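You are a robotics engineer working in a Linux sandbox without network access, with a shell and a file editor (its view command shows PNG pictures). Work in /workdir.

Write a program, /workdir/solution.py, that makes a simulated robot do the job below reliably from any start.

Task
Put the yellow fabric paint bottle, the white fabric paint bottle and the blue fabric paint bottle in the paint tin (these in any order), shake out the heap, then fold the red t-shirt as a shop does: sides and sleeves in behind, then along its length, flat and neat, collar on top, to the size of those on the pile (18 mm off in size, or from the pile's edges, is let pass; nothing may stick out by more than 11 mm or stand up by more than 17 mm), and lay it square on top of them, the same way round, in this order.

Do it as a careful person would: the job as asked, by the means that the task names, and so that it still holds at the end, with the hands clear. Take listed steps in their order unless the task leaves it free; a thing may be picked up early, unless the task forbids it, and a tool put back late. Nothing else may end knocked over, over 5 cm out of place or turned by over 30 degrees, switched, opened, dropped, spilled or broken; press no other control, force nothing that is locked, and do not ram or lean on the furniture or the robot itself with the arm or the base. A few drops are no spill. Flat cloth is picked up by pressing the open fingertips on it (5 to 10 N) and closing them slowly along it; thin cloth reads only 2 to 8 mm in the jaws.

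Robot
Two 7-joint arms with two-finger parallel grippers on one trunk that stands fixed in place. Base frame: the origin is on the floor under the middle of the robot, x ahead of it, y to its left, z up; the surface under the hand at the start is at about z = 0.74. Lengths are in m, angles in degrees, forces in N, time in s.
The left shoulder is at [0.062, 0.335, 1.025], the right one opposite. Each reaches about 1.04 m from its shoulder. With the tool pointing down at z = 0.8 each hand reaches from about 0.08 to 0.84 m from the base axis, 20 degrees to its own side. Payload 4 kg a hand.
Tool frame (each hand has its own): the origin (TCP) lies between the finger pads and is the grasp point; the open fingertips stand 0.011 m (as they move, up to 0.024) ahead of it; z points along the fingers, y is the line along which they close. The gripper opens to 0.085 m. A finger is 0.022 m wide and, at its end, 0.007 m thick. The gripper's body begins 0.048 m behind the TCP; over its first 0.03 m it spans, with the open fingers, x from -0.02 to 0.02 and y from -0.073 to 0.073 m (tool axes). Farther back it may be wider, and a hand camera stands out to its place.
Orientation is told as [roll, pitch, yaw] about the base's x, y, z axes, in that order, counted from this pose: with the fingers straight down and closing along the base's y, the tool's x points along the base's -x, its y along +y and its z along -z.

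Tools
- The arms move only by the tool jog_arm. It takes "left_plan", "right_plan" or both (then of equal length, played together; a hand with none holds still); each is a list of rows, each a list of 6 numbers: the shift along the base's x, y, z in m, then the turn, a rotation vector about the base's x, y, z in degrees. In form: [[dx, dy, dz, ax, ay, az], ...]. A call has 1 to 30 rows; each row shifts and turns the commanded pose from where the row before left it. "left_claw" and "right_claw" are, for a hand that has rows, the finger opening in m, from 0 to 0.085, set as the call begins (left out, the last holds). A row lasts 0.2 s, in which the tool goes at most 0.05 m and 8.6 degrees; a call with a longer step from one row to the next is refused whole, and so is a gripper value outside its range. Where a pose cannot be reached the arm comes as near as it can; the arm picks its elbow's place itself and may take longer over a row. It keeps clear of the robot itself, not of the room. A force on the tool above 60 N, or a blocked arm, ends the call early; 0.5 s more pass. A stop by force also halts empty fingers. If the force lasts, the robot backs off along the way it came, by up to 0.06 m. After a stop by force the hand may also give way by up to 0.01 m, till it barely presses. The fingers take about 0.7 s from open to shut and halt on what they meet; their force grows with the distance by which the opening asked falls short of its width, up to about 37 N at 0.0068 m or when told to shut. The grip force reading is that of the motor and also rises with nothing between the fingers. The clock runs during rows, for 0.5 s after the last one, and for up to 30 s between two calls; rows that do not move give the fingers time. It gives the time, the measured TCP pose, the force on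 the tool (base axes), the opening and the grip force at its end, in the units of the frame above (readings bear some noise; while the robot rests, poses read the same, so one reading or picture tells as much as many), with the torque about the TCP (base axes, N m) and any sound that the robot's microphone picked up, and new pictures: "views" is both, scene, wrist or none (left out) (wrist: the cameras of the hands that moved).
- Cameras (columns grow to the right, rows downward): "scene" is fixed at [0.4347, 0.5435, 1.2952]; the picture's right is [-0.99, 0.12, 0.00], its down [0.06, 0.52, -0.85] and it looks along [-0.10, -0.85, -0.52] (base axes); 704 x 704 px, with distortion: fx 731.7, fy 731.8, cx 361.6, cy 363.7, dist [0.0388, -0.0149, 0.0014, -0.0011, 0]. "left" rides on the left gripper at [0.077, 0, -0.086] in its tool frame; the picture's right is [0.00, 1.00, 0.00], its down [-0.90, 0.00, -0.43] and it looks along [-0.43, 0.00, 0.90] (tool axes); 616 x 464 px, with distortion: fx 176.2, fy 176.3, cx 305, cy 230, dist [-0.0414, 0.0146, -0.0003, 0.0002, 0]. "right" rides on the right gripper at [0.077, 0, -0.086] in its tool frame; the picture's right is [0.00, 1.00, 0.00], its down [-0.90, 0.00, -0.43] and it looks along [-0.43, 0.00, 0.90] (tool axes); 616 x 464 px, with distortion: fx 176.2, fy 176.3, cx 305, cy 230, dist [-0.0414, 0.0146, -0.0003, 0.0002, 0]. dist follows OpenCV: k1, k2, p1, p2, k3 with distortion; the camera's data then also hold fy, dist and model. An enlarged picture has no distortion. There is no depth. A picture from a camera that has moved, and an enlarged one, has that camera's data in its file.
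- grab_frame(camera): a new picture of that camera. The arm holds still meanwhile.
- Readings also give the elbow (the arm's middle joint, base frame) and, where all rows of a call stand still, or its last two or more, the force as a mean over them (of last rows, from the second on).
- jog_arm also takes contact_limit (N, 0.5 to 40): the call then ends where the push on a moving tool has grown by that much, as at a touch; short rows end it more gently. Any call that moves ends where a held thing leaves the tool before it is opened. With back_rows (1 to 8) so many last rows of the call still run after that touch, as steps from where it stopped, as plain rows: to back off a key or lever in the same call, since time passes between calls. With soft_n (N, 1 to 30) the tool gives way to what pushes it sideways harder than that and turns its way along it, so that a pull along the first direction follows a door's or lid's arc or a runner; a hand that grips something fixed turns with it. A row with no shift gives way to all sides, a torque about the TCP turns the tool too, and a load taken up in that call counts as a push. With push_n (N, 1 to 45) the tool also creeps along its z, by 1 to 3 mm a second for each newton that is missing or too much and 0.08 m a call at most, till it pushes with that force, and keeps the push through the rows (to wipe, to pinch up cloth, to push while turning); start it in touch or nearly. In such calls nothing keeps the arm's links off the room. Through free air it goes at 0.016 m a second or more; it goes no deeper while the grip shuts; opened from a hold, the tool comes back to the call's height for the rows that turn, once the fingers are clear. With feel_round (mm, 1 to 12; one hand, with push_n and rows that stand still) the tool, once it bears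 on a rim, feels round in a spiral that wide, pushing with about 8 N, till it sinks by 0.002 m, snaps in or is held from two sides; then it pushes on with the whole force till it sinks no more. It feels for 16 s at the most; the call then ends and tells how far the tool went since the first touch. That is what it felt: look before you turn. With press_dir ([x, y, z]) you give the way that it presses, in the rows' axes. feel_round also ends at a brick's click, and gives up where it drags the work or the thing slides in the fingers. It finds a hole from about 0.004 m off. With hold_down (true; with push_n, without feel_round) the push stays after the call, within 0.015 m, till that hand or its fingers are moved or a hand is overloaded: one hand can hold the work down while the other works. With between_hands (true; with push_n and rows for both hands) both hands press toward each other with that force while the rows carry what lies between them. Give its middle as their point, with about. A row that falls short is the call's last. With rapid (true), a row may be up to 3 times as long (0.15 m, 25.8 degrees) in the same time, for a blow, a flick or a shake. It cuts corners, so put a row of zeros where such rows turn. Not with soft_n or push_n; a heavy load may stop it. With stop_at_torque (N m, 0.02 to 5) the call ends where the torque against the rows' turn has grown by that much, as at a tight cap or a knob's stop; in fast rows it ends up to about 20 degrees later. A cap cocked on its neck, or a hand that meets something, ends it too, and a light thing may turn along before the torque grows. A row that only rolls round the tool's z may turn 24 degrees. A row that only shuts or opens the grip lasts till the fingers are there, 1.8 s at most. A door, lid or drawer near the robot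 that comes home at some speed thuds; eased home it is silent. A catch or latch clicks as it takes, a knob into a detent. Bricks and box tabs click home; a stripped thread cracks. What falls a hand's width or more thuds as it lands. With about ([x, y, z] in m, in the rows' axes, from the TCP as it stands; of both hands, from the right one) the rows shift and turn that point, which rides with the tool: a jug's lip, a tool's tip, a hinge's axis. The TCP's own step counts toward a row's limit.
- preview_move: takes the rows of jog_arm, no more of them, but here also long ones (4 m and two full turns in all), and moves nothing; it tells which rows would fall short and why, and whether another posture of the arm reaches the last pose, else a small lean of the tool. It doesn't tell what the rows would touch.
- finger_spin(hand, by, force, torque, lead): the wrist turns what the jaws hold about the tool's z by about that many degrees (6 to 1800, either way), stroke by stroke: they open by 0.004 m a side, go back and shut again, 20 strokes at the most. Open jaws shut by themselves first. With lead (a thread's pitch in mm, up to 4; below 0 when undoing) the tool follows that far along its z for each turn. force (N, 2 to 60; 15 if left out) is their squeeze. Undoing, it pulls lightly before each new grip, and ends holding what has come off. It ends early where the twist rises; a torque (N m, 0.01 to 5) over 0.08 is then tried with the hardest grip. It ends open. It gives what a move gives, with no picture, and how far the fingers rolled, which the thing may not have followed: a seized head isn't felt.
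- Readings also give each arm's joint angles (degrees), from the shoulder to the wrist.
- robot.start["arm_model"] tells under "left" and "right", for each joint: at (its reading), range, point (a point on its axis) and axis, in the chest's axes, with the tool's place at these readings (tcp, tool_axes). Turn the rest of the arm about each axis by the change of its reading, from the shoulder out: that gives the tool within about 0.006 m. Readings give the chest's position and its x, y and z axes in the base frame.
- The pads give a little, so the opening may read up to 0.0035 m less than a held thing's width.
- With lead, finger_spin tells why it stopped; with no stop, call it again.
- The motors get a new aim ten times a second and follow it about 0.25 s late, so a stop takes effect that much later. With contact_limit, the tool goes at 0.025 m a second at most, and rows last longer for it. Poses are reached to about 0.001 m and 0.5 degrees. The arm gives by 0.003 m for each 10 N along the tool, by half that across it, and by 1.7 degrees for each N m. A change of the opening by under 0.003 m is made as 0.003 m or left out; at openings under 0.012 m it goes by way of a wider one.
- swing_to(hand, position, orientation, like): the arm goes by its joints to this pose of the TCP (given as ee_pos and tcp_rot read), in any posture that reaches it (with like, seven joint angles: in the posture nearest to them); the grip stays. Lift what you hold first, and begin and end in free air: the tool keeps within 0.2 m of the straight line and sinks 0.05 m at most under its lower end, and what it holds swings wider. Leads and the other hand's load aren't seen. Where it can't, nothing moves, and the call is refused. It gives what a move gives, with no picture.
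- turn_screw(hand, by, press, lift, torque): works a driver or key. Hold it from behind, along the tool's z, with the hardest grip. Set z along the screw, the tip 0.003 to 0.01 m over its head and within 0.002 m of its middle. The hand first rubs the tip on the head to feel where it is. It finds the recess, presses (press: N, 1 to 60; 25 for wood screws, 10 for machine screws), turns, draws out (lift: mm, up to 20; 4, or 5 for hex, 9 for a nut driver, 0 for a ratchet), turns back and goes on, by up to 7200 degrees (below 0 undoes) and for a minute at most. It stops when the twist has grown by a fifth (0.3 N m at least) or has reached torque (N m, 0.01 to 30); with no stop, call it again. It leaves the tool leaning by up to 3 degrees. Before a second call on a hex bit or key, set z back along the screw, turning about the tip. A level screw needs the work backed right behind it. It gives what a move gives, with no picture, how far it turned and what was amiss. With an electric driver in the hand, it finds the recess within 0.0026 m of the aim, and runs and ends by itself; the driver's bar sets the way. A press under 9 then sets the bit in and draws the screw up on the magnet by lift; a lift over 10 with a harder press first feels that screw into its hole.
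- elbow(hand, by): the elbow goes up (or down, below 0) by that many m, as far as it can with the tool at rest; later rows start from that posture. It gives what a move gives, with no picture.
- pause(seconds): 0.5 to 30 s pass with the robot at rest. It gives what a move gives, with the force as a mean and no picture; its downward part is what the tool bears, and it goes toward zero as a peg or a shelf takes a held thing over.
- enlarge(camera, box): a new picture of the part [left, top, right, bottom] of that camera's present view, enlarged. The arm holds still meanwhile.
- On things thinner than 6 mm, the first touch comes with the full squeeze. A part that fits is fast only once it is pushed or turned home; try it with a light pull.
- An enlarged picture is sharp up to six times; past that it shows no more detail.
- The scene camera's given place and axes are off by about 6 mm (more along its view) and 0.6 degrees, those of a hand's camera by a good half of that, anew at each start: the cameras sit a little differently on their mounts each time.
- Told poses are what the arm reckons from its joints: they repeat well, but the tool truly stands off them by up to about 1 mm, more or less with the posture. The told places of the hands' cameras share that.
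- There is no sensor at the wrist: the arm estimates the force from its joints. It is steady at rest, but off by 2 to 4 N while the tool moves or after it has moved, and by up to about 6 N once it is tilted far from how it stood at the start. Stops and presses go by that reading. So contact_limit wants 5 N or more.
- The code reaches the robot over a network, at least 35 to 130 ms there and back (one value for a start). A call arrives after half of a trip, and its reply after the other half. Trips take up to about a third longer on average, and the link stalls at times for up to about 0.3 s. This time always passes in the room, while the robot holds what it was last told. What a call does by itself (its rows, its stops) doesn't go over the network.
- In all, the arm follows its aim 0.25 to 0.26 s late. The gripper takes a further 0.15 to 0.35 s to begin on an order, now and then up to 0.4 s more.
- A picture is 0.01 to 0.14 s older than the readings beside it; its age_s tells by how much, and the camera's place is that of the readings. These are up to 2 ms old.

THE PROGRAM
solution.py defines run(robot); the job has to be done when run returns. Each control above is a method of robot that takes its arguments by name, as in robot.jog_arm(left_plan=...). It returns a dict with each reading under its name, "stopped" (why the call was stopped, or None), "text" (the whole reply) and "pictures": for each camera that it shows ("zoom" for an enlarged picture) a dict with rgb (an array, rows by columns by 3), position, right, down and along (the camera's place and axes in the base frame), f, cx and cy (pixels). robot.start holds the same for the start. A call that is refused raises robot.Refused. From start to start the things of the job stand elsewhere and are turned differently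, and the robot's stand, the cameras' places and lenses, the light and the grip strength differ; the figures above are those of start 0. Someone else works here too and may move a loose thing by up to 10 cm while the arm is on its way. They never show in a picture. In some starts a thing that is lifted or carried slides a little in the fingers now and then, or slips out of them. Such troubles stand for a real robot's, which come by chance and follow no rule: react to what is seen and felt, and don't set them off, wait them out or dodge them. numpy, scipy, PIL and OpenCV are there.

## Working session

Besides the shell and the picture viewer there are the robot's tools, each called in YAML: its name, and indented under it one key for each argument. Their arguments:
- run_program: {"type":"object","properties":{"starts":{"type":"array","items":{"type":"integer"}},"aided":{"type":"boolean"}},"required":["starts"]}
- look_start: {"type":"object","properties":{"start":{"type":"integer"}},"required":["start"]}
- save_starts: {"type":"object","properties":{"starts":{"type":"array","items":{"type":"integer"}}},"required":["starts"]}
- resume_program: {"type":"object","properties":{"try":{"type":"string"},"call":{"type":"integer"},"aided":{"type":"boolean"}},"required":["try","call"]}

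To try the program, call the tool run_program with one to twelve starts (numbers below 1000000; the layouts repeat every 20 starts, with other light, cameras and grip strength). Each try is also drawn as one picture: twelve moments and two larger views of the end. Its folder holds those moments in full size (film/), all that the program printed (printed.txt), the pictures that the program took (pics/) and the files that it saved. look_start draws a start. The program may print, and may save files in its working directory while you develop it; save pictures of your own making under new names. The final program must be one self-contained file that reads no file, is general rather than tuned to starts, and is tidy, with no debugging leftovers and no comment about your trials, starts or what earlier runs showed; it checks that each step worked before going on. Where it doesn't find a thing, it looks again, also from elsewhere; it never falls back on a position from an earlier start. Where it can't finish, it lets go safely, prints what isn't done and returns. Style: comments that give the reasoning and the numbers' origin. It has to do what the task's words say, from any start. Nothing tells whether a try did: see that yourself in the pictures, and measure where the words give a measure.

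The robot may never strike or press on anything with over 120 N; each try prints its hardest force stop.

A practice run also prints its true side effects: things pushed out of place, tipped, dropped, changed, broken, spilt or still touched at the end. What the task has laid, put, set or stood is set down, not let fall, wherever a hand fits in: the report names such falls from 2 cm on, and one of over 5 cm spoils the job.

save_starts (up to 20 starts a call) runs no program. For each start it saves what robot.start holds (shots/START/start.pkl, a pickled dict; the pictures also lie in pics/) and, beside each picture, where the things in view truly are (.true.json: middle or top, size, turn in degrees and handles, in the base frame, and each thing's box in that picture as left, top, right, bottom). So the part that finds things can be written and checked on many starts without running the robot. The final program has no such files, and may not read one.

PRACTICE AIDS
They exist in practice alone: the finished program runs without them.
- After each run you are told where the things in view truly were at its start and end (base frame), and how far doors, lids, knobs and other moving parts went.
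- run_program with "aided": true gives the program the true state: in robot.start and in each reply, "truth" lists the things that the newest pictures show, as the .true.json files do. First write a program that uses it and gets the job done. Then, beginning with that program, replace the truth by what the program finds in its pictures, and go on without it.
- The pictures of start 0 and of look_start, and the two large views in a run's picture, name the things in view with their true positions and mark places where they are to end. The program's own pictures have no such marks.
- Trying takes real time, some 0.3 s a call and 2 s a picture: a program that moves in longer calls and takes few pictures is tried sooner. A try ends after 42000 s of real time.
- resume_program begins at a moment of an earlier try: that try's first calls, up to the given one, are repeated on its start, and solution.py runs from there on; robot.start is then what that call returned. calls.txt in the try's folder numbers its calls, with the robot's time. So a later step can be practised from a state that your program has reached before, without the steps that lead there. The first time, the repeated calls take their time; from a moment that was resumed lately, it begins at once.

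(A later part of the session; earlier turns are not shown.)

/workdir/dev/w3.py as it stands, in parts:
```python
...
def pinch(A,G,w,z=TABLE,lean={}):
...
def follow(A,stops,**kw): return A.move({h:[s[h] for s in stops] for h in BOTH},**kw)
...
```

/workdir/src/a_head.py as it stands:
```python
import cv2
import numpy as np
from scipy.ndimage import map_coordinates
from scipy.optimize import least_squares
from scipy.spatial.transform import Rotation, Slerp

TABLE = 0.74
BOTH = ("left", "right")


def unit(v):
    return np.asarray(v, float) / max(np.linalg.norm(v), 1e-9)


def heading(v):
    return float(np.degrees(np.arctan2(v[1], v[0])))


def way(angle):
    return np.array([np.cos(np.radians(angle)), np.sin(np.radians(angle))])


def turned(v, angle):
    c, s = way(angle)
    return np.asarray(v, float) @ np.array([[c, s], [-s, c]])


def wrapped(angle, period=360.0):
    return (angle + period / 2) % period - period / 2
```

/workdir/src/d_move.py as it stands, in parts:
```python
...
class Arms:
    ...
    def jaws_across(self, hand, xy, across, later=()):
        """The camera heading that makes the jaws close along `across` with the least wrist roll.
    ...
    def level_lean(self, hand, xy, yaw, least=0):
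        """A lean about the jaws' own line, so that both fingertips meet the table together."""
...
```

```bash
cd /workdir; cat dev/dbg.py dev/w3.py; cat /tmp/t3.py; cat dev/mock.py
```

```text
import os,time,traceback
class Spy:
    """Logs every call with the true shirt."""
    def __init__(s,robot):
        s.r=robot; s.start=robot.start; s.Refused=robot.Refused; s.t0=time.time(); s.f=open('log.txt','a'); s.n=0; s.T={}; s.sh=None; s.bottles=[]; s.note(robot.start)
    def say(s,*a): print(*a,file=s.f,flush=True)
    def note(s,o):
        tr=o.get('truth') or []
        b=[t for t in tr if t['name']=='fabric paint bottle']
        if len(b)==3: s.bottles=b
        for t in tr:
            if 'centre' in t: s.T[t['name']]=t
            if t['name']=='red t-shirt':
                k=(t['own_corners'],t['neck'],t['lies_open'],t['top_z'])
                if k!=s.sh: s.sh=k; s.say('      shirt',*k,{a:b for a,b in t.items() if a not in('own_corners','neck','lies_open','top_z','name','box','corners','centre')} or '')
    def __getattr__(s,name):
        def call(**kw):
            o=getattr(s.r,name)(**kw); s.n+=1
            if name in('enlarge','grab_frame'): s.say('%d %s %s'%(s.n,name,kw['camera']))
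            else:
                hs=[h for h in BOTH if h+'_plan' in kw or kw.get('hand')==h] or BOTH
                s.say('%d %s t=%.1f real=%.0f'%(s.n,name[:5],o['clock'],time.time()-s.t0),{k:v for k,v in kw.items() if k in('push_n','contact_limit','left_claw','right_claw')} or '',(o['stopped'] or '')[:110],
                  *[f"| {h[0]} {np.round(o[h+'_ee_pos'],3).tolist()} F{o[h+'_force']} w{o[h+'_width']}" for h in hs],*[l for l in o['text'].split('\n') if (':' not in l and l) or 'reach' in l or 'sound' in l])
            s.note(o); return o
        return call
PARK={'left':stop((0.50,0.20),1.0,-15),'right':stop((0.52,-0.33),1.15,0,(5,0))}
SIDE={'left':1,'right':-1}
def park(A,claw=0.085):
    l=A.here('left',0.03); l[1]=max(l[1],-0.12)
    A.move({'left':[l,PARK['left']],'right':[A.here('right',0.08),PARK['right']]},step=0.09,claws={h:claw for h in BOTH},rest=1)
    for h in BOTH:
        if abs(A.state[h+'_joint angles'][2])>15: A.state=A.robot.elbow(hand=h,by=0.1); A.robot.say(A.state[h+'_joint angles'])
def survey(A,z=0.745):
    p=A.look('right',(0.25,-0.70),(0.86,0.02),z); v=top_view(p,z)
    m,ol=largest_patch(closed(opened(is_red(v),2),3)); return v,m,ol
def closeup(A,low,high,z=0.75): A.look('right',low,high,z); A.robot.grab_frame(camera='scene')
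def pinch(A,G,w,z=TABLE,lean={}):
    P={}
    for h,(c,y) in G.items():
        l=lean[h] if h in lean else A.level_lean(h,c,y)
        f=leaned(l)[:,2]*-1; z0=z+0.008+0.011*np.sin(np.radians(np.linalg.norm(l)))
        via=stop(c,z+0.12,y,l)
        if h=='left': via[1]=max(via[1],-0.12)
        P[h]=[via,stop(c,z0+0.05,y,l),stop(c,z0,y,l)]
    A.move(P,claws={h:w for h in G})
    A.jog({h:[STILL]*3 for h in G},push_n=7)
    A.grip({h:0 for h in G},push_n=7,views='both')
def release(A,hands,w=0.04):
    A.grip({h:w for h in hands},views='both')
    P={}
    for h in hands:
        q=A.here(h); q[:3]-=0.06*A.measured(h)[1][:,2]; P[h]=[q]
    A.move(P)
def shake(A,hands,a=0.08):
    A.jog({h:[[0,0,-a,0,0,0],STILL,[0,0,a,0,0,0],STILL,STILL] for h in hands},rapid=True)
def bottles(A,R):
    tin=R.T['paint tin']; ty=tin['yaw']; tc=np.array(tin['centre'][:2])
    for i,p in enumerate(sorted([t['centre'] for t in R.bottles])):
        q=tc+way(ty)*0.04*(i-1)
        A.move({'left':[stop(p,0.846,ty),stop(p,0.766,ty)]},claws={'left':0.06}); A.grip({'left':0.026})
        A.move({'left':[stop(p,0.816,ty),stop(q,0.816,ty),stop(q,0.766,ty)]}); A.grip({'left':0.046}); A.move({'left':[stop(q,0.846,ty)]})
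def rim(c,a): return stop(np.array(c)+0.133*way(a+90),0.747,a)
def take_rim(A,c,a):
    q=rim(c,a); A.move({'right':[q+[0,0,0.10,0,0,0],q+[0,0,0.015,0,0,0]]},claws={'right':0.022},step=0.049); A.move({'right':[q]},contact_limit=8); A.grip({'right':0})
def drop_rim(A):
    A.grip({'right':0.022}); A.move({'right':[A.here('right',0.11)]})
def arc(c,a0,a1): return [rim(c,a) for a in np.linspace(a0,a1,19)]
def line(A,mid,psi,L,z,yaws,psi0,dz=0,lean={}):
    return {h:stop(np.array(mid)+SIDE[h]*L/2*way(psi),z-SIDE[h]*dz/2,yaws[h]+psi-psi0,lean.get(h,(0,0))) for h in BOTH}
def follow(A,stops,**kw): return A.move({h:[s[h] for s in stops] for h in BOTH},**kw)
def held(A):
    l,r=A.here('left'),A.here('right'); d=(l-r)[:2]
    return (l+r)[:2]/2,heading(d),np.linalg.norm((l-r)[:3]),{'left':l[3],'right':r[3]}
AXIS=5; HEMAT=np.array([0.325,-0.345])
def side_lay(A,R,hem,cuff,out,dz,drag,shk):
    psi0=heading(hem-cuff); goal=flat_lie(HEMAT,AXIS)
    h1,c1=goal.unfolded(HEM*[1,-1]+[0.018,0.014]),goal.unfolded(CUFF*[1,-1]+[-0.012,0.022]); psi1=heading(h1-c1)%360
    if psi0<-90: psi0+=360
    G={'left':(hem,A.jaws_across('left',hem,psi0+90,[(h1,psi1-psi0)])),'right':(cuff,A.jaws_across('right',cuff,psi0+90,[(c1,psi1-psi0)]))}
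    pinch(A,G,0.045)
    m,_,L,Y=held(A); L=min(L,0.335); R.say('side hold',L,psi0,psi1,Y)
    end=(h1+c1)/2; back=way(psi1-90); S=lambda *a,**k:line(A,a[0],a[1],L,a[2],Y,psi0,**k)
    LL={'left':44*way(-68)}
    top=end+back*(0.50+drag)
    follow(A,[S(m,psi0,0.86),S((m+top)/2,(psi0*2+psi1)/3,1.12),S(top,psi1,1.30,dz=dz)],step=0.06,rest=3,views='both')
    if shk: shake(A,BOTH,0.06); R.grab_frame(camera='scene')
    follow(A,[S(end+back*0.47,psi1,1.22,dz=dz,lean=LL),S(end+back*0.25,psi1,0.98,dz=dz/2,lean=LL)],views='both')
    follow(A,[S(end+back*0.05,psi1,0.79,lean=LL),S(end,psi1,0.757,lean=LL)],views='both')
    release(A,BOTH); park(A)
def hem_lay(A,R,lie):
    P={h:lie.unfolded([0.018,SIDE[h]*0.155]) for h in BOTH}
    pinch(A,{h:(P[h],A.jaws_across(h,P[h],lie.axis)) for h in BOTH},0.045)
    m,psi0,L,Y=held(A); S=lambda *a:line(A,a[0],90+AXIS,L,a[1],Y,psi0); end=HEMAT+0.018*way(AXIS)
    follow(A,[S(m+[0.05,0],0.9),S(end+0.46*way(AXIS),1.25)],step=0.06,rest=3,views='both')
    follow(A,[S(end+0.43*way(AXIS),1.17),S(end+0.05*way(AXIS),0.79),S(end,0.753)],views='both')
    release(A,BOTH); park(A)
def fold_over(A,T,z,lean):
    P={}
    for h in T:
        a=A.here(h); d=T[h]-a[:2]; n=np.linalg.norm(d); l=a[4:] if lean.get(h) is None else -unit(d)*lean[h]
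        P[h]=[stop(a[:2]+0.15*d,TABLE+0.012+0.2*n,a[3],a[4:]),stop(a[:2]+d/2,TABLE+0.012+0.42*n,a[3],(l+a[4:])/2),stop(a[:2]+0.85*d,z+0.18*n,a[3],l),stop(T[h],z,a[3],l)]
    A.move(P,step=0.035,views='both'); release(A,list(T),0.03)
def side_fold(A,R,lie,sg,w,lean):
    inn=w/2-0.003; across=lie.axis+90; slide=w/4; cuff=np.array([0.338,sg*(0.268-inn)])
    if sg<0:
        S={'left':np.array([inn+0.002,-0.156]),'right':cuff}; P={h:lie.unfolded(S[h]) for h in BOTH}
        y=A.bearing('left',P['left'])
        pinch(A,{'left':(P['left'],y),'right':(P['right'],A.jaws_across('right',P['right'],across))},w,lean={'left':A.level_lean('left',P['left'],y,42)})
        sl={'left':0,'right':slide}; L={'right':lean}
    else:
        S={'right':np.array([0.016,0.172-inn]),'left':cuff}; P={h:lie.unfolded(S[h]) for h in BOTH}
        pinch(A,{h:(P[h],A.jaws_across(h,P[h],across)) for h in BOTH},w)
        sl={'left':slide,'right':slide}; L={'right':lean}
    fold_over(A,{h:lie.unfolded([S[h][0],2*sg*(0.105+sl[h])-S[h][1]]) for h in BOTH},TABLE+0.016,L); park(A)
def box(ol,axis):
    (cx,cy),(a,b),t=cv2.minAreaRect(ol.astype(np.float32)); t2=axis+wrapped(t-axis,90); q=turned(ol,-t2); lo,hi=q.min(0),q.max(0)
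    return turned((lo+hi)/2,t2),t2,hi-lo
def run(robot,S=None):
    S=int(os.getcwd().split('start')[-1]) if S is None else S
    R=Spy(robot)
    try: job(R,S)
    except Exception: R.say(traceback.format_exc()); raise
def job(R,S):
    dz,drag,shk,again,w,lean={0:(0,0.02,0,0,0.04,35),1:(0.04,0.02,0,0,0.04,0),2:(0,0.07,0,0,0.03,35),3:(0.04,0.02,0,1,0.04,35),4:(0,0.02,1,1,0.03,0),5:(0.08,0.04,1,0,0.05,35)}[S]
    A=Arms(R); lib=folded_shapes()
    A.swing('left',stop((0.44,0.0),0.98,-20),[30,20,0,90,0,50,0]); R.grab_frame(camera='left'); A.look('left',(0.25,-0.18),(0.66,0.18),0.76)
    A.swing('right',stop((0.45,-0.68),1.05,0),[0,25,0,85,0,70,0]); R.grab_frame(camera='right'); A.look('right',(0.22,-0.92),(0.66,-0.46),0.76)
    bottles(A,R); A.move({'left':[PARK['left']]})
    t=R.T['shirt tray']; home=(np.array(t['centre'][:2]),t['yaw']+90); aside=np.array([0.39,-0.87])
    take_rim(A,*home); A.move({'right':[rim(aside,0)]},step=0.035); drop_rim(A)
    park(A); survey(A); sh=R.T['red t-shirt']; c=np.array(sh['own_corners'][2][:2]); d=np.array(sh['centre'][:2])-c; c=c+0.02*unit(d)
    pinch(A,{'right':(c,A.jaws_across('right',c,heading(d)+90))},0.05); y=A.here('right')[3]
    A.move({'right':[A.here('right',0.15),stop((0.68,-0.05),1.39,y)],'left':[A.here('left'),stop((0.5,0.3),1.05,-15)]},step=0.08,rest=2,views='both')
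    A.move({'right':[stop((0.68,-0.05),1.30,y),stop((0.55,-0.62),0.84,y)],'left':[A.here('left'),stop((0.60,-0.05),0.98,-35,(12,-10))]},views='both')
    p=A.look('left',(0.45,-0.4),(0.85,0.1),0.745); m,ol=largest_patch(opened(is_red(top_view(p,0.745)),3))
    r=A.here('right'); t=ol[np.linalg.norm(ol-r[:2],axis=1).argmax()]; P=GRID[m]; c=P[np.linalg.norm(P-t,axis=1)<0.04].mean(0); R.say('tail',t,c)
    pinch(A,{'left':(c,A.bearing('left',c))},0.05)
    m,psi0,L,Y=held(A); L=min(L,0.53); end=np.array([0.40,-0.20])-L/2*way(104); S_=lambda a,z:line(A,end+a*way(14),104,L,z,Y,psi0)
    follow(A,[line(A,m,psi0,L*0.97,1.0,Y,psi0),S_(0.37,1.17)],step=0.07,rest=1); shake(A,BOTH,0.06)
    follow(A,[S_(0.35,1.08),S_(0.04,0.79),S_(0,0.756)],views='both'); release(A,BOTH); park(A)
    v,m,ol=survey(A); lie=fit_folded(m,ol,lib); R.say('fit',lie.numbers.round(3),lie.overlap(m))
    sg=max((1,-1),key=lambda s:lie.where(HEM*[1,s])[0][1]); P=GRID[m]
    def grasp(spot,inner):
        q=lie.where(spot)[0]; i=lie.where(inner)[0]; near=P[np.linalg.norm(P-q,axis=1)<0.07]
        t=near[(near@unit(q-i)).argmax()] if len(near) else q
        return P[np.linalg.norm(P-t,axis=1)<0.04].mean(0)
    hem,cuff=grasp(HEM*[1,sg],np.array([0.1,sg*0.15])),grasp(CUFF*[1,sg],np.array([0.33,sg*0.2])); R.say('grasp',hem,cuff)
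    side_lay(A,R,hem,cuff,None,dz,drag,shk)
    v,m,ol=survey(A); lie=fit_flat(m,ol); R.say('flat',lie.numbers.round(3),lie.overlap(m)); closeup(A,(0.28,-0.62),(0.6,-0.1))
    if abs(lie.axis-AXIS)>25: return
    if again:
        hem_lay(A,R,lie); v,m,ol=survey(A); lie=fit_flat(m,ol); R.say('flat',lie.numbers.round(3),lie.overlap(m))
        if abs(lie.axis-AXIS)>25: return
    side_fold(A,R,lie,-1,w,lean); v,m,ol=survey(A); q=turned(ol-lie.hem,-lie.axis)
    body=q[(q[:,0]>0.04)&(q[:,0]<0.22)]; shift=np.median(body[body[:,1]>0,1])-0.174; R.say('after right fold: left edge shift',shift,'right edge',np.median(body[body[:,1]<0,1]))
    lie=flat_lie(lie.unfolded([0,shift]),lie.axis)
    side_fold(A,R,lie,1,w,lean); v,m,ol=survey(A); c,ax,size=box(ol,lie.axis); R.say('strip',c,ax,size); closeup(A,c-[0.26,0.15],c+[0.26,0.15])
    inn=w/2-0.003; F=lambda a,b:c+turned([a,b],ax)
    G={h:(F(-size[0]/2+0.004+inn,SIDE[h]*0.078),) for h in BOTH}
    LE={'left':28*way(ax-90),'right':10*way(ax+90)}
    pinch(A,{h:(G[h][0],ax-90) for h in BOTH},w,lean=LE)
    fold_over(A,{h:F(size[0]/2-0.025-inn-w/2,SIDE[h]*0.078) for h in BOTH},TABLE+0.025,{}); park(A)
    v,m,ol=survey(A,0.75); c,ax,size=box(ol,ax); R.say('packet',c,ax,size); closeup(A,c-0.16,c+0.16)
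    turnat=np.array([0.44,-0.79]); dock=np.array([min(0.37,c[0]-size[0]/2-0.19),-0.335])
    take_rim(A,aside,0); A.move({'right':arc(turnat,0,-180)+[rim((dock[0],-0.68),-180),rim(dock,-180)]},step=0.04); drop_rim(A); park(A)
    survey(A,0.787); g=R.T['folded green t-shirt']; gc=np.array(g['centre'][:2]); ga=wrapped(g['yaw']-90,180); R.say('pile',gc,ga,g['yaw'])
    F=lambda a,b:c+turned([a,b],ax)
    pinch(A,{h:(F(-size[0]/2+0.002+inn,SIDE[h]*0.078),ax-90) for h in BOTH},w,z=TABLE+0.015,lean=LE)
    m,psi0,L,Y=held(A); S_=lambda a,z,l=0:line(A,gc+a*way(ga),ga+90,L,z,Y,psi0,lean=LE)
    follow(A,[line(A,m+[0.03,0],psi0,L,0.86,Y,psi0,lean=LE),line(A,m,psi0,L,1.04,Y,psi0,lean=LE),S_(-0.13,1.04)],step=0.04,rest=4,views='both')
    follow(A,[S_(-0.125,1.0),S_(0.07,0.83),S_(0.122-0.02,0.80)],step=0.03,views='both'); release(A,BOTH,0.035); park(A)
    v,m,ol=survey(A,0.80); R.say('laid',*box(ol,ga)); closeup(A,gc-0.17,gc+0.17,0.8)
    take_rim(A,dock,-180); A.move({'right':[rim((dock[0],-0.68),-180)]+arc(turnat,-180,home[1])+[rim(*home)]},step=0.035); drop_rim(A)
    A.move({'right':[stop(home[0],1.05,0)]}); closeup(A,home[0]-0.18,home[0]+0.18,0.8)
import sys,os; sys.path[:0]=['/workdir','/workdir/dev']; os.chdir('/tmp')
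from mock import *; import solution as so, cv2
from cam import load
def poly(P):
    m=np.zeros(so.GRID.shape[:2],np.uint8); cv2.fillPoly(m,[np.round((np.array(P)-so.ORIGIN)[:,::-1]/so.CELL).astype(np.int32)],1); return m>0
for S in map(int,sys.argv[1:]):
    m=Mock(1); th={}
    for f in('1/pics/000_right','0/pics/000_left'):
        for t in json.load(open(f'/workdir/shots/{f}.true.json'))['things']: th[t['name'],'centre' in t,t['centre'][0] if 'bottle' in t['name'] else 0]=t
    m.truth=m.start['truth']=list(th.values())
    L=so.flat_lie(so.HEMAT,5); rect=lambda a,b:poly(L.unfolded(np.array([[a,-.105],[b,-.105],[b,.105],[a,.105]])))
    D=np.roll(so.is_red(so.top_view(load('/workdir/runs/005_start2/pics/023_zoom.png'),0.745)),(-15,-35),(0,1)); dl=so.Lie([0,0,0,0,0]); a=so.heading(so.CUFF-so.HEM*[1,-1]); ax=-76-a; hm=np.array([0.395,-0.18])-so.turned(so.HEM*[1,-1],ax); D=so.Lie([*hm,ax,194,np.array([0.395,-0.18])@so.way(194)]).distance(so.GRID)<0; T=poly(L.unfolded(so.PATTERN))
    seq=[T,poly([[.68,-.07],[.6,-.3],[.66,-.3]]),D,T]+([T] if S in(3,4) else [])+[T,rect(0,.47),rect(.235,.47),rect(.235,.47),rect(.235,.47)]
    def red(v):
        if len(seq)==2: th['folded green t-shirt',True,0].update(centre=[0.36,-0.335,0.777],yaw=90)
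        return seq.pop(0)
    old=so.is_red; so.is_red=red; print('start',S); so.run(m,S); so.is_red=old
"""Kinematic stand-in for the robot: joint limits, capsule clearances, sim-time count."""
import numpy as np,pickle,copy,sys,json,glob
sys.path.insert(0,'/workdir/dev')
from kin import *
class Refused(Exception): pass
def segd(a,b,c,d):
    t=np.linspace(0,1,12)[:,None]; P=a+(b-a)*t; v=d-c
    s=np.clip((P-c)@v/max(v@v,1e-9),0,1)[:,None]; return np.linalg.norm(P-c-s*v,axis=1).min()
def caps(arm,q):
    t,R,P,A=arm.fk(q); L=lambda *v:t+R@np.array(v)
    return {'col':(P[1]-[0,0,.28],P[1],.055),'upper':(P[1],P[3],.055),'fore':(P[3],P[5],.05),'wrist':(P[5],L(0,0,-.12),.048),
            'grip':(L(0,-.045,-.06),L(0,.045,-.06),.025),'cam':(L(.077,0,-.095),L(.06,0,-.17),.025),'box':(L(-.05,0,-.105),L(-.05,0,-.14),.02),'tip':(L(0,0,-.04),L(0,0,.01),.013)}
class Mock:
    Refused=Refused
    def __init__(s,start=0,verbose=True):
        s.start=pickle.load(open(f'/workdir/shots/{start}/start.pkl','rb')); s.pics=s.start['pictures']
        s.arm={h:Arm(s.start,h) for h in('left','right')}; s.q={h:a.at.copy() for h,a in s.arm.items()}
        s.w={h:.085 for h in s.arm}; s.t=0; s.n=0; s.truth=[]; s.verbose=verbose; s.issues=[]; s.hook=None
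    def reply(s,views=None,hands=()):
        o={'stopped':None,'text':'','clock':round(s.t,1),'pictures':{},'truth':s.truth,'chest position':[0,0,1.025]}
        for h,a in s.arm.items():
            t,R,P,A=a.fk(s.q[h]); o[h+'_ee_pos']=t.round(4).tolist(); o[h+'_tcp_rot']=to_rpy(R).round(1).tolist()
            o[h+'_force']=[0,0,0]; o[h+'_torque']=[0,0,0]; o[h+'_mean force']=[0,0,0]; o[h+'_width']=max(s.w[h],.005); o[h+'_grip_force']=0; o[h+'_joint angles']=np.degrees(s.q[h]).round(1).tolist(); o[h+'_elbow']=P[3].round(3).tolist()
        for c in (['scene'] if views in('both','scene') else [])+(list(hands) if views in('both','wrist') else []): o['pictures'][c]=s.picture(c)
        return o
    def picture(s,c):
        p=dict(s.pics[c])
        if c!='scene':
            t,R=s.arm[c].fk(s.q[c])[:2]; p.update(position=t+R@[.077,0,-.086],right=R[:,1],down=R@[-.903,0,-.43],along=R@[-.43,0,.903])
        return p
    def clearance(s):
        C={h:caps(a,s.q[h]) for h,a in s.arm.items()}; best=(9,'')
        for n,(a,b,r) in C['left'].items():
            for m,(c,d,u) in C['right'].items(): best=min(best,(segd(a,b,c,d)-r-u,f'L{n}-R{m}'))
        for h in C:
            for n,(a,b,r) in C[h].items():
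                if n not in('col','tip'):
                    best=min(best,(min(a[2],b[2])-r-.74+.02,h+n+'-table'),(segd(a,b,np.array([0.02,0,.7]),np.array([0.02,0,1.7]))-r-.03,h+n+'-post'),(1.04-max(a[0],b[0])-r,h+n+'-wall'))
                if n in('wrist','grip','cam'): best=min(best,(segd(a,b,*C[h]['upper'][:2])-r-.055,h+n+'-upper'),(segd(a,b,*C[h]['col'][:2])-r-.055,h+n+'-col'))
        return best
    def jog_arm(s,left_plan=None,right_plan=None,left_claw=None,right_claw=None,views=None,rapid=False,**kw):
        s.n+=1; plans={h:p for h,p in(('left',left_plan),('right',right_plan)) if p is not None}
        N={len(p) for p in plans.values()}; assert len(N)==1 and 1<=max(N)<=30,N; N=max(N)
        k=3 if rapid else 1; assert not(rapid and kw.get('push_n'))
        for h,c in(('left',left_claw),('right',right_claw)):
            if c is not None: assert h in plans and 0<=c<=.085; s.w[h]=c
        cmd={h:list(s.arm[h].fk(s.q[h])[:2]) for h in plans}; worst=(9,''); err=0; vmax=0
        for i in range(N):
            for h,p in plans.items():
                r=np.array(p[i],float); assert np.linalg.norm(r[:3])<=.05*k+1e-9 and np.linalg.norm(r[3:])<=8.6*k+1e-9,r
                q0=s.q[h]
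                for _ in range(2*k):
                    cmd[h]=[cmd[h][0]+r[:3]/2/k,Rot.from_rotvec(r[3:]/2/k,degrees=True).as_matrix()@cmd[h][1]]
                    s.q[h],e=s.arm[h].ik(s.q[h],*cmd[h],it=12); err=max(err,e)
                vmax=max(vmax,np.degrees(abs(s.q[h]-q0)).max()*5)
            worst=min(worst,s.clearance())
            if s.hook: s.hook(s)
        s.t+=N*.2+.6+(1. if N==1 and (left_claw is not None or right_claw is not None) else 0)
        bad=err>.003 or worst[0]<.02
        if bad: s.issues.append((s.n,round(err,3),worst))
        if s.verbose: print(f"{'!!' if bad else '  '}#{s.n} t={s.t:.1f} rows={N} err={err:.3f} v={vmax:.0f} clr={worst[0]:.3f} {worst[1]}",*[h[0]+str(np.degrees(s.q[h]).round().astype(int).tolist()) for h in plans])
        return s.reply(views,plans)
    def swing_to(s,hand,position,orientation,like=None):
        s.q[hand],e=s.arm[hand].ik(np.radians(like) if like is not None else s.q[hand],np.array(position),rpy(*orientation),it=100); s.t+=3; s.n+=1
        if s.verbose: print('  swing',hand,np.degrees(s.q[hand]).round(),round(e,3))
        return s.reply()
    def elbow(s,hand,by):
        a=s.arm[hand]; q=s.q[hand]; p,R=a.fk(q)[:2]
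        for _ in range(12):
            g=q.copy(); g[2]*=0.7; q,e=a.ik(g,p,R)
        s.q[hand]=q; s.t+=2; s.n+=1
        if s.verbose: print('  elbow',hand,np.degrees(q).round())
        return s.reply()
    def pause(s,seconds): s.t+=seconds+.6; s.n+=1; return s.reply()
    def grab_frame(s,camera): s.t+=.1; o=s.reply(); o['pictures'][camera]=s.picture(camera); return o
    def enlarge(s,camera,box): s.t+=.1; o=s.reply(); o['pictures']['zoom']=s.picture(camera); return o
```

```bash
cd /workdir; python3 - <<'E'
s=open('dev/w3.py').read()
s=s.replace("""    G={'left':(hem,A.jaws_across('left',hem,psi0+90,[(h1,psi1-psi0)])),'right':(cuff,A.jaws_across('right',cuff,psi0+90,[(c1,psi1-psi0)]))}
    pinch(A,G,0.045)
""","""    G={'left':(hem,A.jaws_across('left',hem,psi0+90,[(h1,psi1-psi0)])),'right':(cuff,A.jaws_across('right',cuff,psi0+90,[(c1,psi1-psi0)]))}
    l0=A.level_lean('left',hem,G['left'][1],28); pinch(A,G,0.045,lean={'left':l0})
""")
s=s.replace("follow(A,[S(m,psi0,0.86),S((m+top)/2,(psi0*2+psi1)/3,1.12),","follow(A,[S(m,psi0,0.86,lean={'left':l0}),S((m+top)/2,(psi0*2+psi1)/3,1.12,lean={'left':l0}),")
open('dev/w3.py','w').write(s)
E
cat src/a_head.py src/b_view.py src/c_shape.py src/d_move.py dev/dbg.py dev/w3.py > solution.py; python3 /tmp/t3.py 0 2>&1 | cut -c1-170
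```

```text
start 0
  swing left [ 42.  28.   1.  77.  -1.  75. -20.] 0.0
  swing right [-38.  30.   9.  61.  -4.  89.  45.] 0.0
  #3 t=8.0 rows=5 err=0.000 v=23 clr=0.207 leftupper-post l[20, 22, 6, 84, -2, 75, 1]
  #4 t=10.0 rows=7 err=0.000 v=58 clr=0.101 rightgrip-table r[-34, 36, 2, 112, -2, 32, 58]
  #5 t=10.8 rows=1 err=0.000 v=12 clr=0.086 rightgrip-table r[-34, 38, 2, 113, -2, 29, 58]
  #6 t=12.6 rows=1 err=0.000 v=0 clr=0.086 rightgrip-table r[-34, 38, 2, 113, -2, 29, 58]
  #7 t=14.2 rows=5 err=0.000 v=27 clr=0.086 rightgrip-table r[-47, 47, 6, 90, -7, 43, 56]
  #8 t=16.0 rows=1 err=0.000 v=0 clr=0.086 rightgrip-table r[-47, 47, 6, 90, -7, 43, 56]
  #9 t=17.2 rows=3 err=0.000 v=26 clr=0.123 rightgrip-table r[-47, 38, 7, 85, -5, 58, 55]
  #10 t=19.4 rows=8 err=0.000 v=60 clr=0.210 rightwrist-upper l[20, 22, 6, 84, -2, 75, 1] r[-2, 17, -4, 63, 1, 95, -1]
  #11 t=22.9 rows=14 err=0.000 v=38 clr=0.087 rightgrip-table r[-3, 40, -16, 111, 20, 32, 69]
  #12 t=24.1 rows=3 err=0.000 v=0 clr=0.087 rightgrip-table r[-3, 40, -16, 111, 20, 32, 69]
  #13 t=25.9 rows=1 err=0.000 v=0 clr=0.087 rightgrip-table r[-3, 40, -16, 111, 20, 32, 69]
  #14 t=28.9 rows=12 err=0.000 v=93 clr=0.161 rightgrip-table l[10, 18, 9, 80, -3, 82, 14] r[13, 22, -25, 36, 16, 70, 65]
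  #15 t=33.1 rows=18 err=0.000 v=42 clr=0.179 rightgrip-table l[34, 38, 0, 62, -2, 65, 1] r[-41, 46, -20, 74, 16, 63, 115]
  #16 t=35.0 rows=6 err=0.000 v=61 clr=0.086 leftgrip-table l[36, 69, 1, 39, -2, 61, 1]
  #17 t=36.2 rows=3 err=0.000 v=0 clr=0.086 leftgrip-table l[36, 69, 1, 39, -2, 61, 1]
  #18 t=38.0 rows=1 err=0.000 v=0 clr=0.086 leftgrip-table l[36, 69, 1, 39, -2, 61, 1]
  #19 t=40.8 rows=11 err=0.000 v=94 clr=0.151 leftgrip-table l[34, 41, 6, 38, -6, 55, -21] r[-26, 48, -24, 34, 24, 48, 134]
  #20 t=42.4 rows=5 err=0.000 v=65 clr=0.164 rightgrip-wall l[34, 41, 6, 38, -6, 55, -21] r[-26, 48, -24, 34, 24, 48, 134]
  #21 t=45.6 rows=13 err=0.000 v=57 clr=0.095 leftgrip-table l[60, 58, 6, 62, -6, 60, -45] r[-50, 58, -23, 68, 23, 58, 148]
  #22 t=47.4 rows=1 err=0.000 v=0 clr=0.095 leftgrip-table l[60, 58, 6, 62, -6, 60, -45] r[-50, 58, -23, 68, 23, 58, 148]
  #23 t=48.4 rows=2 err=0.000 v=18 clr=0.121 leftupper-post l[60, 54, 6, 59, -5, 67, -46] r[-51, 53, -24, 66, 21, 65, 149]
  #24 t=51.2 rows=11 err=0.000 v=95 clr=0.138 leftupper-post l[22, 22, 9, 84, -3, 75, 2] r[-6, 17, -9, 63, 3, 95, -2]
  #25 t=54.1 rows=11 err=0.000 v=52 clr=0.021 leftupper-post l[79, 53, 19, 86, 18, 30, -77] r[5, 69, -5, 40, 5, 72, -17]
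  #26 t=55.3 rows=3 err=0.000 v=0 clr=0.021 leftupper-post l[79, 53, 19, 86, 18, 30, -77] r[5, 69, -5, 40, 5, 72, -17]
  #27 t=57.1 rows=1 err=0.000 v=0 clr=0.021 leftupper-post l[79, 53, 19, 86, 18, 30, -77] r[5, 69, -5, 40, 5, 72, -17]
  #28 t=60.5 rows=14 err=0.000 v=86 clr=0.024 leftupper-post l[45, 17, 14, 38, -7, 102, -24] r[18, 32, -7, 37, 5, 59, -34]
  #29 t=63.1 rows=10 err=0.000 v=86 clr=0.115 Lgrip-Rupper l[55, 27, 0, 97, -37, 15, -11] r[-1, 51, -5, 36, 4, 88, -14]
  #30 t=65.1 rows=7 err=0.000 v=54 clr=0.026 leftupper-post l[78, 69, 18, 56, -44, 14, -29] r[-23, 64, -5, 49, 5, 67, 7]
  #31 t=66.9 rows=1 err=0.000 v=0 clr=0.026 leftupper-post l[78, 69, 18, 56, -44, 14, -29] r[-23, 64, -5, 49, 5, 67, 7]
  #32 t=67.9 rows=2 err=0.000 v=34 clr=0.027 leftupper-post l[78, 60, 14, 69, -43, 10, -24] r[-23, 60, -6, 46, 5, 74, 7]
  #33 t=70.5 rows=10 err=0.000 v=128 clr=0.093 leftupper-post l[1, 24, -23, 83, 9, 76, -10] r[-8, 17, -13, 63, 4, 95, -3]
  elbow left [15. 22. -2. 83.  1. 75. -2.]
  #35 t=77.0 rows=18 err=0.000 v=67 clr=0.031 leftupper-post l[76, 69, 17, 55, -40, 18, 28] r[-23, 65, -8, 49, 8, 67, 22]
  #36 t=78.2 rows=3 err=0.000 v=0 clr=0.038 leftupper-post l[76, 69, 17, 55, -40, 18, 28] r[-23, 65, -8, 49, 8, 67, 22]
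  #37 t=80.0 rows=1 err=0.000 v=0 clr=0.038 leftupper-post l[76, 69, 17, 55, -40, 18, 28] r[-23, 65, -8, 49, 8, 67, 22]
  #38 t=82.8 rows=11 err=0.000 v=35 clr=0.022 Lfore-Rupper l[64, 59, -6, 82, -37, -3, 43] r[26, 63, 10, 64, 27, 66, -29]
  #39 t=84.6 rows=1 err=0.000 v=0 clr=0.022 Lfore-Rupper l[64, 59, -6, 82, -37, -3, 43] r[26, 63, 10, 64, 27, 66, -29]
  #40 t=85.6 rows=2 err=0.000 v=24 clr=0.023 Lfore-Rupper l[62, 51, -8, 91, -37, -5, 43] r[28, 60, 9, 60, 26, 74, -28]
  #41 t=88.0 rows=9 err=0.000 v=124 clr=0.089 Lfore-Rupper l[16, 22, -1, 84, 0, 75, -2] r[1, 17, 2, 63, -1, 95, 1]
  #42 t=90.7 rows=10 err=0.000 v=58 clr=0.086 leftgrip-table l[35, 69, 4, 38, -4, 71, -38] r[25, 32, -4, 133, 8, 16, -30]
  #43 t=91.9 rows=3 err=0.000 v=0 clr=0.086 leftgrip-table l[35, 69, 4, 38, -4, 71, -38] r[25, 32, -4, 133, 8, 16, -30]
  #44 t=93.7 rows=1 err=0.000 v=0 clr=0.086 leftgrip-table l[35, 69, 4, 38, -4, 71, -38] r[25, 32, -4, 133, 8, 16, -30]
  #45 t=96.5 rows=11 err=0.000 v=73 clr=0.054 rightgrip-table l[49, 74, 4, 39, -5, 29, -50] r[-54, 52, -43, 130, 2, 23, 22]
  #46 t=98.3 rows=1 err=0.000 v=0 clr=0.054 rightgrip-table l[49, 74, 4, 39, -5, 29, -50] r[-54, 52, -43, 130, 2, 23, 22]
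  #47 t=99.3 rows=2 err=0.000 v=40 clr=0.079 rightgrip-table l[49, 64, 3, 54, -5, 25, -50] r[-62, 45, -48, 126, 0, 37, 24]
  #48 t=101.5 rows=8 err=0.000 v=86 clr=0.115 leftgrip-table l[7, 23, -14, 83, 5, 75, -6] r[-29, 23, -50, 62, 19, 97, -15]
  elbow right [-3. 17. -4. 63.  1. 95. -1.]
  #50 t=107.4 rows=15 err=0.000 v=45 clr=0.072 Lcam-Rbox l[46, 52, -20, 92, 11, 13, 19] r[-22, 33, 6, 128, -27, 27, -33]
  #51 t=108.6 rows=3 err=0.000 v=0 clr=0.072 Lcam-Rbox l[46, 52, -20, 92, 11, 13, 19] r[-22, 33, 6, 128, -27, 27, -33]
  #52 t=110.4 rows=1 err=0.000 v=0 clr=0.072 Lcam-Rbox l[46, 52, -20, 92, 11, 13, 19] r[-22, 33, 6, 128, -27, 27, -33]
  #53 t=114.0 rows=15 err=0.000 v=41 clr=0.072 Lcam-Rbox l[22, 78, -36, 37, 10, 38, 58] r[-6, 69, 12, 37, -21, 78, -69]
  #54 t=115.8 rows=1 err=0.000 v=0 clr=0.077 leftgrip-table l[22, 78, -36, 37, 10, 38, 58] r[-6, 69, 12, 37, -21, 78, -69]
  #55 t=116.8 rows=2 err=0.000 v=33 clr=0.100 leftgrip-table l[17, 70, -36, 49, 9, 36, 57] r[-7, 64, 12, 36, -21, 82, -69]
  #56 t=119.0 rows=8 err=0.000 v=63 clr=0.156 leftgrip-table l[8, 22, -12, 83, 5, 75, -5] r[-1, 17, -1, 63, 0, 95, 0]
  #57 t=122.5 rows=13 err=0.000 v=36 clr=0.101 rightgrip-table r[-46, 46, 8, 89, -8, 45, 57]
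  #58 t=123.3 rows=1 err=0.000 v=9 clr=0.086 rightgrip-table r[-47, 47, 7, 90, -8, 43, 58]
  #59 t=125.1 rows=1 err=0.000 v=0 clr=0.086 rightgrip-table r[-47, 47, 7, 90, -8, 43, 58]
  #60 t=131.7 rows=30 err=0.000 v=77 clr=0.082 rightgrip-table r[-25, 50, 42, 99, -43, 49, -93]
  #61 t=133.5 rows=6 err=0.000 v=31 clr=0.086 rightgrip-table r[4, 38, 40, 128, -50, 31, -105]
  #62 t=135.3 rows=1 err=0.000 v=0 clr=0.086 rightgrip-table r[4, 38, 40, 128, -50, 31, -105]
  #63 t=136.5 rows=3 err=0.000 v=38 clr=0.123 rightgrip-table r[19, 25, 58, 122, -29, 48, -123]
  #64 t=139.9 rows=14 err=0.000 v=65 clr=0.179 rightcam-upper l[8, 22, -12, 83, 5, 75, -6] r[19, 17, 30, 64, -10, 96, 8]
  elbow right [ 1. 17.  2. 63. -1. 95.  1.]
  #66 t=145.6 rows=15 err=0.000 v=34 clr=0.072 Lcam-Rbox l[29, 67, -30, 55, 10, 42, 42] r[-5, 49, 15, 85, -25, 54, -54]
  #67 t=146.8 rows=3 err=0.000 v=0 clr=0.072 Lcam-Rbox l[29, 67, -30, 55, 10, 42, 42] r[-5, 49, 15, 85, -25, 54, -54]
  #68 t=148.6 rows=1 err=0.000 v=0 clr=0.072 Lcam-Rbox l[29, 67, -30, 55, 10, 42, 42] r[-5, 49, 15, 85, -25, 54, -54]
  #69 t=153.2 rows=20 err=0.000 v=47 clr=0.072 Lcam-Rbox l[49, 25, -32, 83, 11, 48, 9] r[-7, -13, 24, 115, -3, 83, -59]
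  #70 t=156.2 rows=12 err=0.000 v=29 clr=0.072 Lcam-Rbox l[32, 56, -31, 75, 16, 31, 32] r[-6, 35, 19, 108, -27, 47, -48]
  #71 t=158.0 rows=1 err=0.000 v=0 clr=0.072 Lcam-Rbox l[32, 56, -31, 75, 16, 31, 32] r[-6, 35, 19, 108, -27, 47, -48]
  #72 t=159.0 rows=2 err=0.000 v=24 clr=0.091 Lcam-Rbox l[28, 50, -34, 78, 15, 35, 33] r[-6, 29, 21, 104, -23, 56, -51]
  #73 t=161.4 rows=9 err=0.000 v=56 clr=0.193 Lcam-Rbox l[5, 23, -17, 83, 7, 75, -7] r[4, 17, 6, 63, -2, 95, 2]
  elbow left [15. 22. -2. 84.  1. 75. -2.]
  #75 t=169.1 rows=24 err=0.000 v=42 clr=0.101 rightgrip-table r[-5, 33, 27, 127, -33, 27, -123]
  #76 t=169.9 rows=1 err=0.000 v=14 clr=0.086 rightgrip-table r[-6, 35, 24, 127, -35, 24, -121]
  #77 t=171.7 rows=1 err=0.000 v=0 clr=0.086 rightgrip-table r[-6, 35, 24, 127, -35, 24, -121]
  #78 t=178.3 rows=30 err=0.000 v=63 clr=0.082 rightgrip-table r[-35, 56, 6, 69, -6, 55, -6]
  #79 t=181.1 rows=11 err=0.000 v=38 clr=0.086 rightgrip-table r[-43, 39, -11, 112, 14, 30, 43]
  #80 t=182.9 rows=1 err=0.000 v=0 clr=0.086 rightgrip-table r[-43, 39, -11, 112, 14, 30, 43]
  #81 t=184.1 rows=3 err=0.000 v=31 clr=0.123 rightgrip-table r[-47, 27, -15, 107, 9, 48, 47]
  #82 t=185.7 rows=5 err=0.000 v=60 clr=0.207 rightwrist-upper r[-49, 31, -10, 60, 5, 89, 40]
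```

run_program:
  starts: [0,1,2,3,4,5]
  aided: true

```text
start 0: the program ran to its end; ended at 252 s after 125 calls; force stops 1, the hardest at 96 N; side effects: tee tray was pushed out of place; tee tray is still touched; picture: runs/007_start0/film.png
truly, at the start (base frame, m): fabric paint bottle middle [0.499, 0.059, 0.784], turned -86.0 degrees; paint tin top [0.387, 0.006, 0.744], turned -86.0 degrees; fabric paint bottle middle [0.511, -0.03, 0.784], turned -86.0 degrees; fabric paint bottle middle [0.587, 0.021, 0.784], turned -86.0 degrees; red t-shirt middle [0.485, -0.362, 0.777], its own corners (two of the hem, then the upper outer ends) [[0.497, -0.43, 0.742], [0.468, -0.385, 0.742], [0.475, -0.252, 0.741], [0.548, -0.376, 0.745]], the middle of its top edge [0.492, -0.328, 0.798], 16% lying open; mixing board middle [0.542, 0.017, 0.742], turned -86.0 degrees; paint tin middle [0.387, 0.006, 0.757], turned -86.0 degrees
truly, at the end (base frame, m): fabric paint bottle middle [0.385, 0.047, 0.783], turned -86.0 degrees; paint tin top [0.387, 0.006, 0.744], turned -86.0 degrees; fabric paint bottle middle [0.386, 0.007, 0.783], turned -85.0 degrees; fabric paint bottle middle [0.39, -0.035, 0.783], turned -86.0 degrees; red t-shirt middle [0.543, -0.173, 0.754], its own corners (two of the hem, then the upper outer ends) [[0.448, -0.412, 0.779], [0.352, -0.202, 0.741], [0.598, -0.071, 0.76], [0.587, -0.088, 0.751]], the middle of its top edge [0.688, -0.037, 0.742], 35% lying open; shirt tray middle [0.221, -0.455, 0.747], turned 115.0 degrees; folded blue t-shirt middle [0.208, -0.449, 0.756], turned 107.0 degrees; folded green t-shirt middle [0.228, -0.4, 0.777], turned 94.0 degrees; paint tin middle [0.387, 0.006,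 0.757], turned -86.0 degrees

start 1: the program ran to its end; ended at 243 s after 123 calls; force stops 0; side effects: none; picture: runs/007_start1/film.png
truly, at the start (base frame, m): fabric paint bottle middle [0.494, 0.068, 0.784], turned -86.0 degrees; paint tin top [0.34, -0.029, 0.744], turned -57.0 degrees; fabric paint bottle middle [0.506, -0.022, 0.784], turned -86.0 degrees; fabric paint bottle middle [0.582, 0.029, 0.784], turned -86.0 degrees; red t-shirt middle [0.485, -0.362, 0.777], its own corners (two of the hem, then the upper outer ends) [[0.497, -0.43, 0.742], [0.468, -0.385, 0.742], [0.475, -0.252, 0.741], [0.548, -0.376, 0.745]], the middle of its top edge [0.492, -0.328, 0.798], 16% lying open; folded green t-shirt middle [0.44, -0.696, 0.777], turned -69.0 degrees; folded blue t-shirt middle [0.446, -0.69, 0.756], turned -70.0 degrees; shirt tray middle [0.443, -0.695, 0.747], turned -70.0 degrees
truly, at the end (base frame, m): fabric paint bottle middle [0.319, 0.004, 0.783], turned -85.0 degrees; paint tin top [0.34, -0.029, 0.744], turned -57.0 degrees; fabric paint bottle middle [0.34, -0.029, 0.783], turned -84.0 degrees; fabric paint bottle middle [0.362, -0.062, 0.783], turned -86.0 degrees; red t-shirt middle [0.481, -0.725, 0.803], its own corners (two of the hem, then the upper outer ends) [[0.469, -0.642, 0.795], [0.537, -0.774, 0.761], [0.483, -0.709, 0.807], [0.441, -0.669, 0.788]], the middle of its top edge [0.6, -0.804, 0.75], 23% lying open; folded green t-shirt middle [0.44, -0.698, 0.777], turned -70.0 degrees; folded blue t-shirt middle [0.447, -0.691, 0.756], turned -71.0 degrees; shirt tray middle [0.443, -0.696, 0.747], turned -70.0 degrees; mixing board middle [0.537, 0.026, 0.742], turned -86.0 degrees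; paint tin middle [0.34, -0.029, 0.757], turned -57.0 degrees

start 2: the program ran to its end; ended at 274 s after 125 calls; force stops 0; side effects: tee pile was pushed out of place; tee tray was pushed out of place; tee tray is still touched; picture: runs/007_start2/film.png
truly, at the start (base frame, m): fabric paint bottle middle [0.5, 0.06, 0.784], turned -90.0 degrees; paint tin top [0.346, 0.017, 0.744], turned -108.0 degrees; fabric paint bottle middle [0.505, -0.03, 0.784], turned -90.0 degrees; fabric paint bottle middle [0.585, 0.015, 0.784], turned -90.0 degrees; red t-shirt middle [0.465, -0.338, 0.777], its own corners (two of the hem, then the upper outer ends) [[0.453, -0.27, 0.742], [0.483, -0.314, 0.742], [0.475, -0.447, 0.741], [0.402, -0.324, 0.745]], the middle of its top edge [0.458, -0.372, 0.798], 16% lying open; mixing board middle [0.54, 0.015, 0.742], turned -90.0 degrees; paint tin middle [0.346, 0.017, 0.757], turned -108.0 degrees
truly, at the end (base frame, m): fabric paint bottle middle [0.359, 0.055, 0.783], turned -90.0 degrees; paint tin top [0.346, 0.017, 0.744], turned -108.0 degrees; fabric paint bottle middle [0.347, 0.016, 0.783], turned -91.0 degrees; fabric paint bottle middle [0.333, -0.021, 0.783], turned -90.0 degrees; red t-shirt middle [0.285, -0.377, 0.801], its own corners (two of the hem, then the upper outer ends) [[0.261, -0.484, 0.789], [0.28, -0.296, 0.773], [0.319, -0.377, 0.812], [0.379, -0.381, 0.79]], the middle of its top edge [0.415, -0.406, 0.774], 24% lying open; mixing board middle [0.54, 0.015, 0.742], turned -90.0 degrees; paint tin middle [0.346, 0.017, 0.757], turned -108.0 degrees; folded green t-shirt middle [0.257, -0.444, 0.777], turned 89.0 degrees

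start 3: the program ran to its end; ended at 286 s after 133 calls; force stops 0; side effects: none; picture: runs/007_start3/film.png
truly, at the start (base frame, m): fabric paint bottle middle [0.499, 0.069, 0.784], turned -85.0 degrees; paint tin top [0.366, 0.06, 0.744], turned -114.0 degrees; fabric paint bottle middle [0.511, -0.02, 0.784], turned -85.0 degrees; fabric paint bottle middle [0.587, 0.031, 0.784], turned -85.0 degrees; red t-shirt middle [0.465, -0.338, 0.777], its own corners (two of the hem, then the upper outer ends) [[0.453, -0.27, 0.742], [0.483, -0.314, 0.742], [0.475, -0.447, 0.741], [0.402, -0.324, 0.745]], the middle of its top edge [0.458, -0.372, 0.798], 16% lying open; paint tin middle [0.366, 0.06, 0.757], turned -114.0 degrees; mixing board middle [0.542, 0.028, 0.742], turned -85.0 degrees
truly, at the end (base frame, m): fabric paint bottle middle [0.35, 0.025, 0.783], turned -86.0 degrees; red t-shirt middle [0.597, -0.36, 0.758], its own corners (two of the hem, then the upper outer ends) [[0.718, -0.398, 0.766], [0.454, -0.379, 0.75], [0.611, -0.309, 0.78], [0.62, -0.298, 0.753]], the middle of its top edge [0.734, -0.31, 0.742], 23% lying open; folded green t-shirt middle [0.417, -0.752, 0.777], turned -95.0 degrees; folded blue t-shirt middle [0.423, -0.756, 0.756], turned -96.0 degrees; shirt tray middle [0.42, -0.753, 0.747], turned -96.0 degrees; mixing board middle [0.542, 0.028, 0.742], turned -85.0 degrees; paint tin middle [0.366, 0.06, 0.757], turned -114.0 degrees

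start 4: the program ran to its end; ended at 281 s after 134 calls; force stops 0; side effects: none; picture: runs/007_start4/film.png
truly, at the start (base frame, m): fabric paint bottle middle [0.491, 0.049, 0.784], turned -84.0 degrees; paint tin top [0.354, 0.07, 0.744], turned -56.0 degrees; fabric paint bottle middle [0.506, -0.04, 0.784], turned -84.0 degrees; fabric paint bottle middle [0.581, 0.014, 0.784], turned -84.0 degrees; red t-shirt middle [0.465, -0.338, 0.777], its own corners (two of the hem, then the upper outer ends) [[0.453, -0.27, 0.742], [0.483, -0.314, 0.742], [0.475, -0.447, 0.741], [0.402, -0.324, 0.745]], the middle of its top edge [0.458, -0.372, 0.798], 16% lying open; mixing board middle [0.536, 0.009, 0.742], turned -84.0 degrees; paint tin middle [0.354, 0.07, 0.757], turned -56.0 degrees
truly, at the end (base frame, m): fabric paint bottle middle [0.332, 0.103, 0.783], turned -83.0 degrees; paint tin top [0.354, 0.07, 0.744], turned -56.0 degrees; fabric paint bottle middle [0.353, 0.071, 0.783], turned -83.0 degrees; fabric paint bottle middle [0.376, 0.037, 0.783], turned -83.0 degrees; red t-shirt middle [0.579, -0.344, 0.759], its own corners (two of the hem, then the upper outer ends) [[0.717, -0.36, 0.751], [0.453, -0.37, 0.77], [0.616, -0.274, 0.745], [0.611, -0.319, 0.754]], the middle of its top edge [0.714, -0.297, 0.741], 22% lying open; folded green t-shirt middle [0.418, -0.745, 0.777], turned -79.0 degrees; folded blue t-shirt middle [0.427, -0.736, 0.756], turned -81.0 degrees; shirt tray middle [0.415, -0.744, 0.747], turned -82.0 degrees; paint tin middle [0.354, 0.07, 0.757], turned -56.0 degrees; mixing board middle [0.536, 0.009, 0.742], turned -84.0 degrees

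start 5: the program ran to its end; ended at 260 s after 123 calls; force stops 0; side effects: none; picture: runs/007_start5/film.png
truly, at the start (base frame, m): fabric paint bottle middle [0.493, 0.029, 0.784], turned -87.0 degrees; paint tin top [0.344, 0.018, 0.744], turned -112.0 degrees; fabric paint bottle middle [0.503, -0.06, 0.784], turned -87.0 degrees; fabric paint bottle middle [0.581, -0.011, 0.784], turned -87.0 degrees; red t-shirt middle [0.485, -0.362, 0.777], its own corners (two of the hem, then the upper outer ends) [[0.497, -0.43, 0.742], [0.468, -0.385, 0.742], [0.475, -0.252, 0.741], [0.548, -0.376, 0.745]], the middle of its top edge [0.492, -0.328, 0.798], 16% lying open; paint tin middle [0.344, 0.018, 0.757], turned -112.0 degrees; mixing board middle [0.536, -0.013, 0.742], turned -87.0 degrees
truly, at the end (base frame, m): fabric paint bottle middle [0.359, 0.057, 0.783], turned -85.0 degrees; paint tin top [0.344, 0.018, 0.744], turned -112.0 degrees; fabric paint bottle middle [0.343, 0.018, 0.783], turned -86.0 degrees; fabric paint bottle middle [0.329, -0.018, 0.783], turned -87.0 degrees; red t-shirt middle [0.631, -0.369, 0.758], its own corners (two of the hem, then the upper outer ends) [[0.758, -0.42, 0.767], [0.524, -0.349, 0.742], [0.677, -0.345, 0.768], [0.671, -0.31, 0.75]], the middle of its top edge [0.747, -0.337, 0.742], 23% lying open; folded green t-shirt middle [0.431, -0.755, 0.777], turned -92.0 degrees; folded blue t-shirt middle [0.437, -0.756, 0.756], turned -93.0 degrees; shirt tray middle [0.434, -0.755, 0.747], turned -93.0 degrees; paint tin middle [0.344, 0.018, 0.757], turned -112.0 degrees; mixing board middle [0.536, -0.013, 0.742], turned -87.0 degrees
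```

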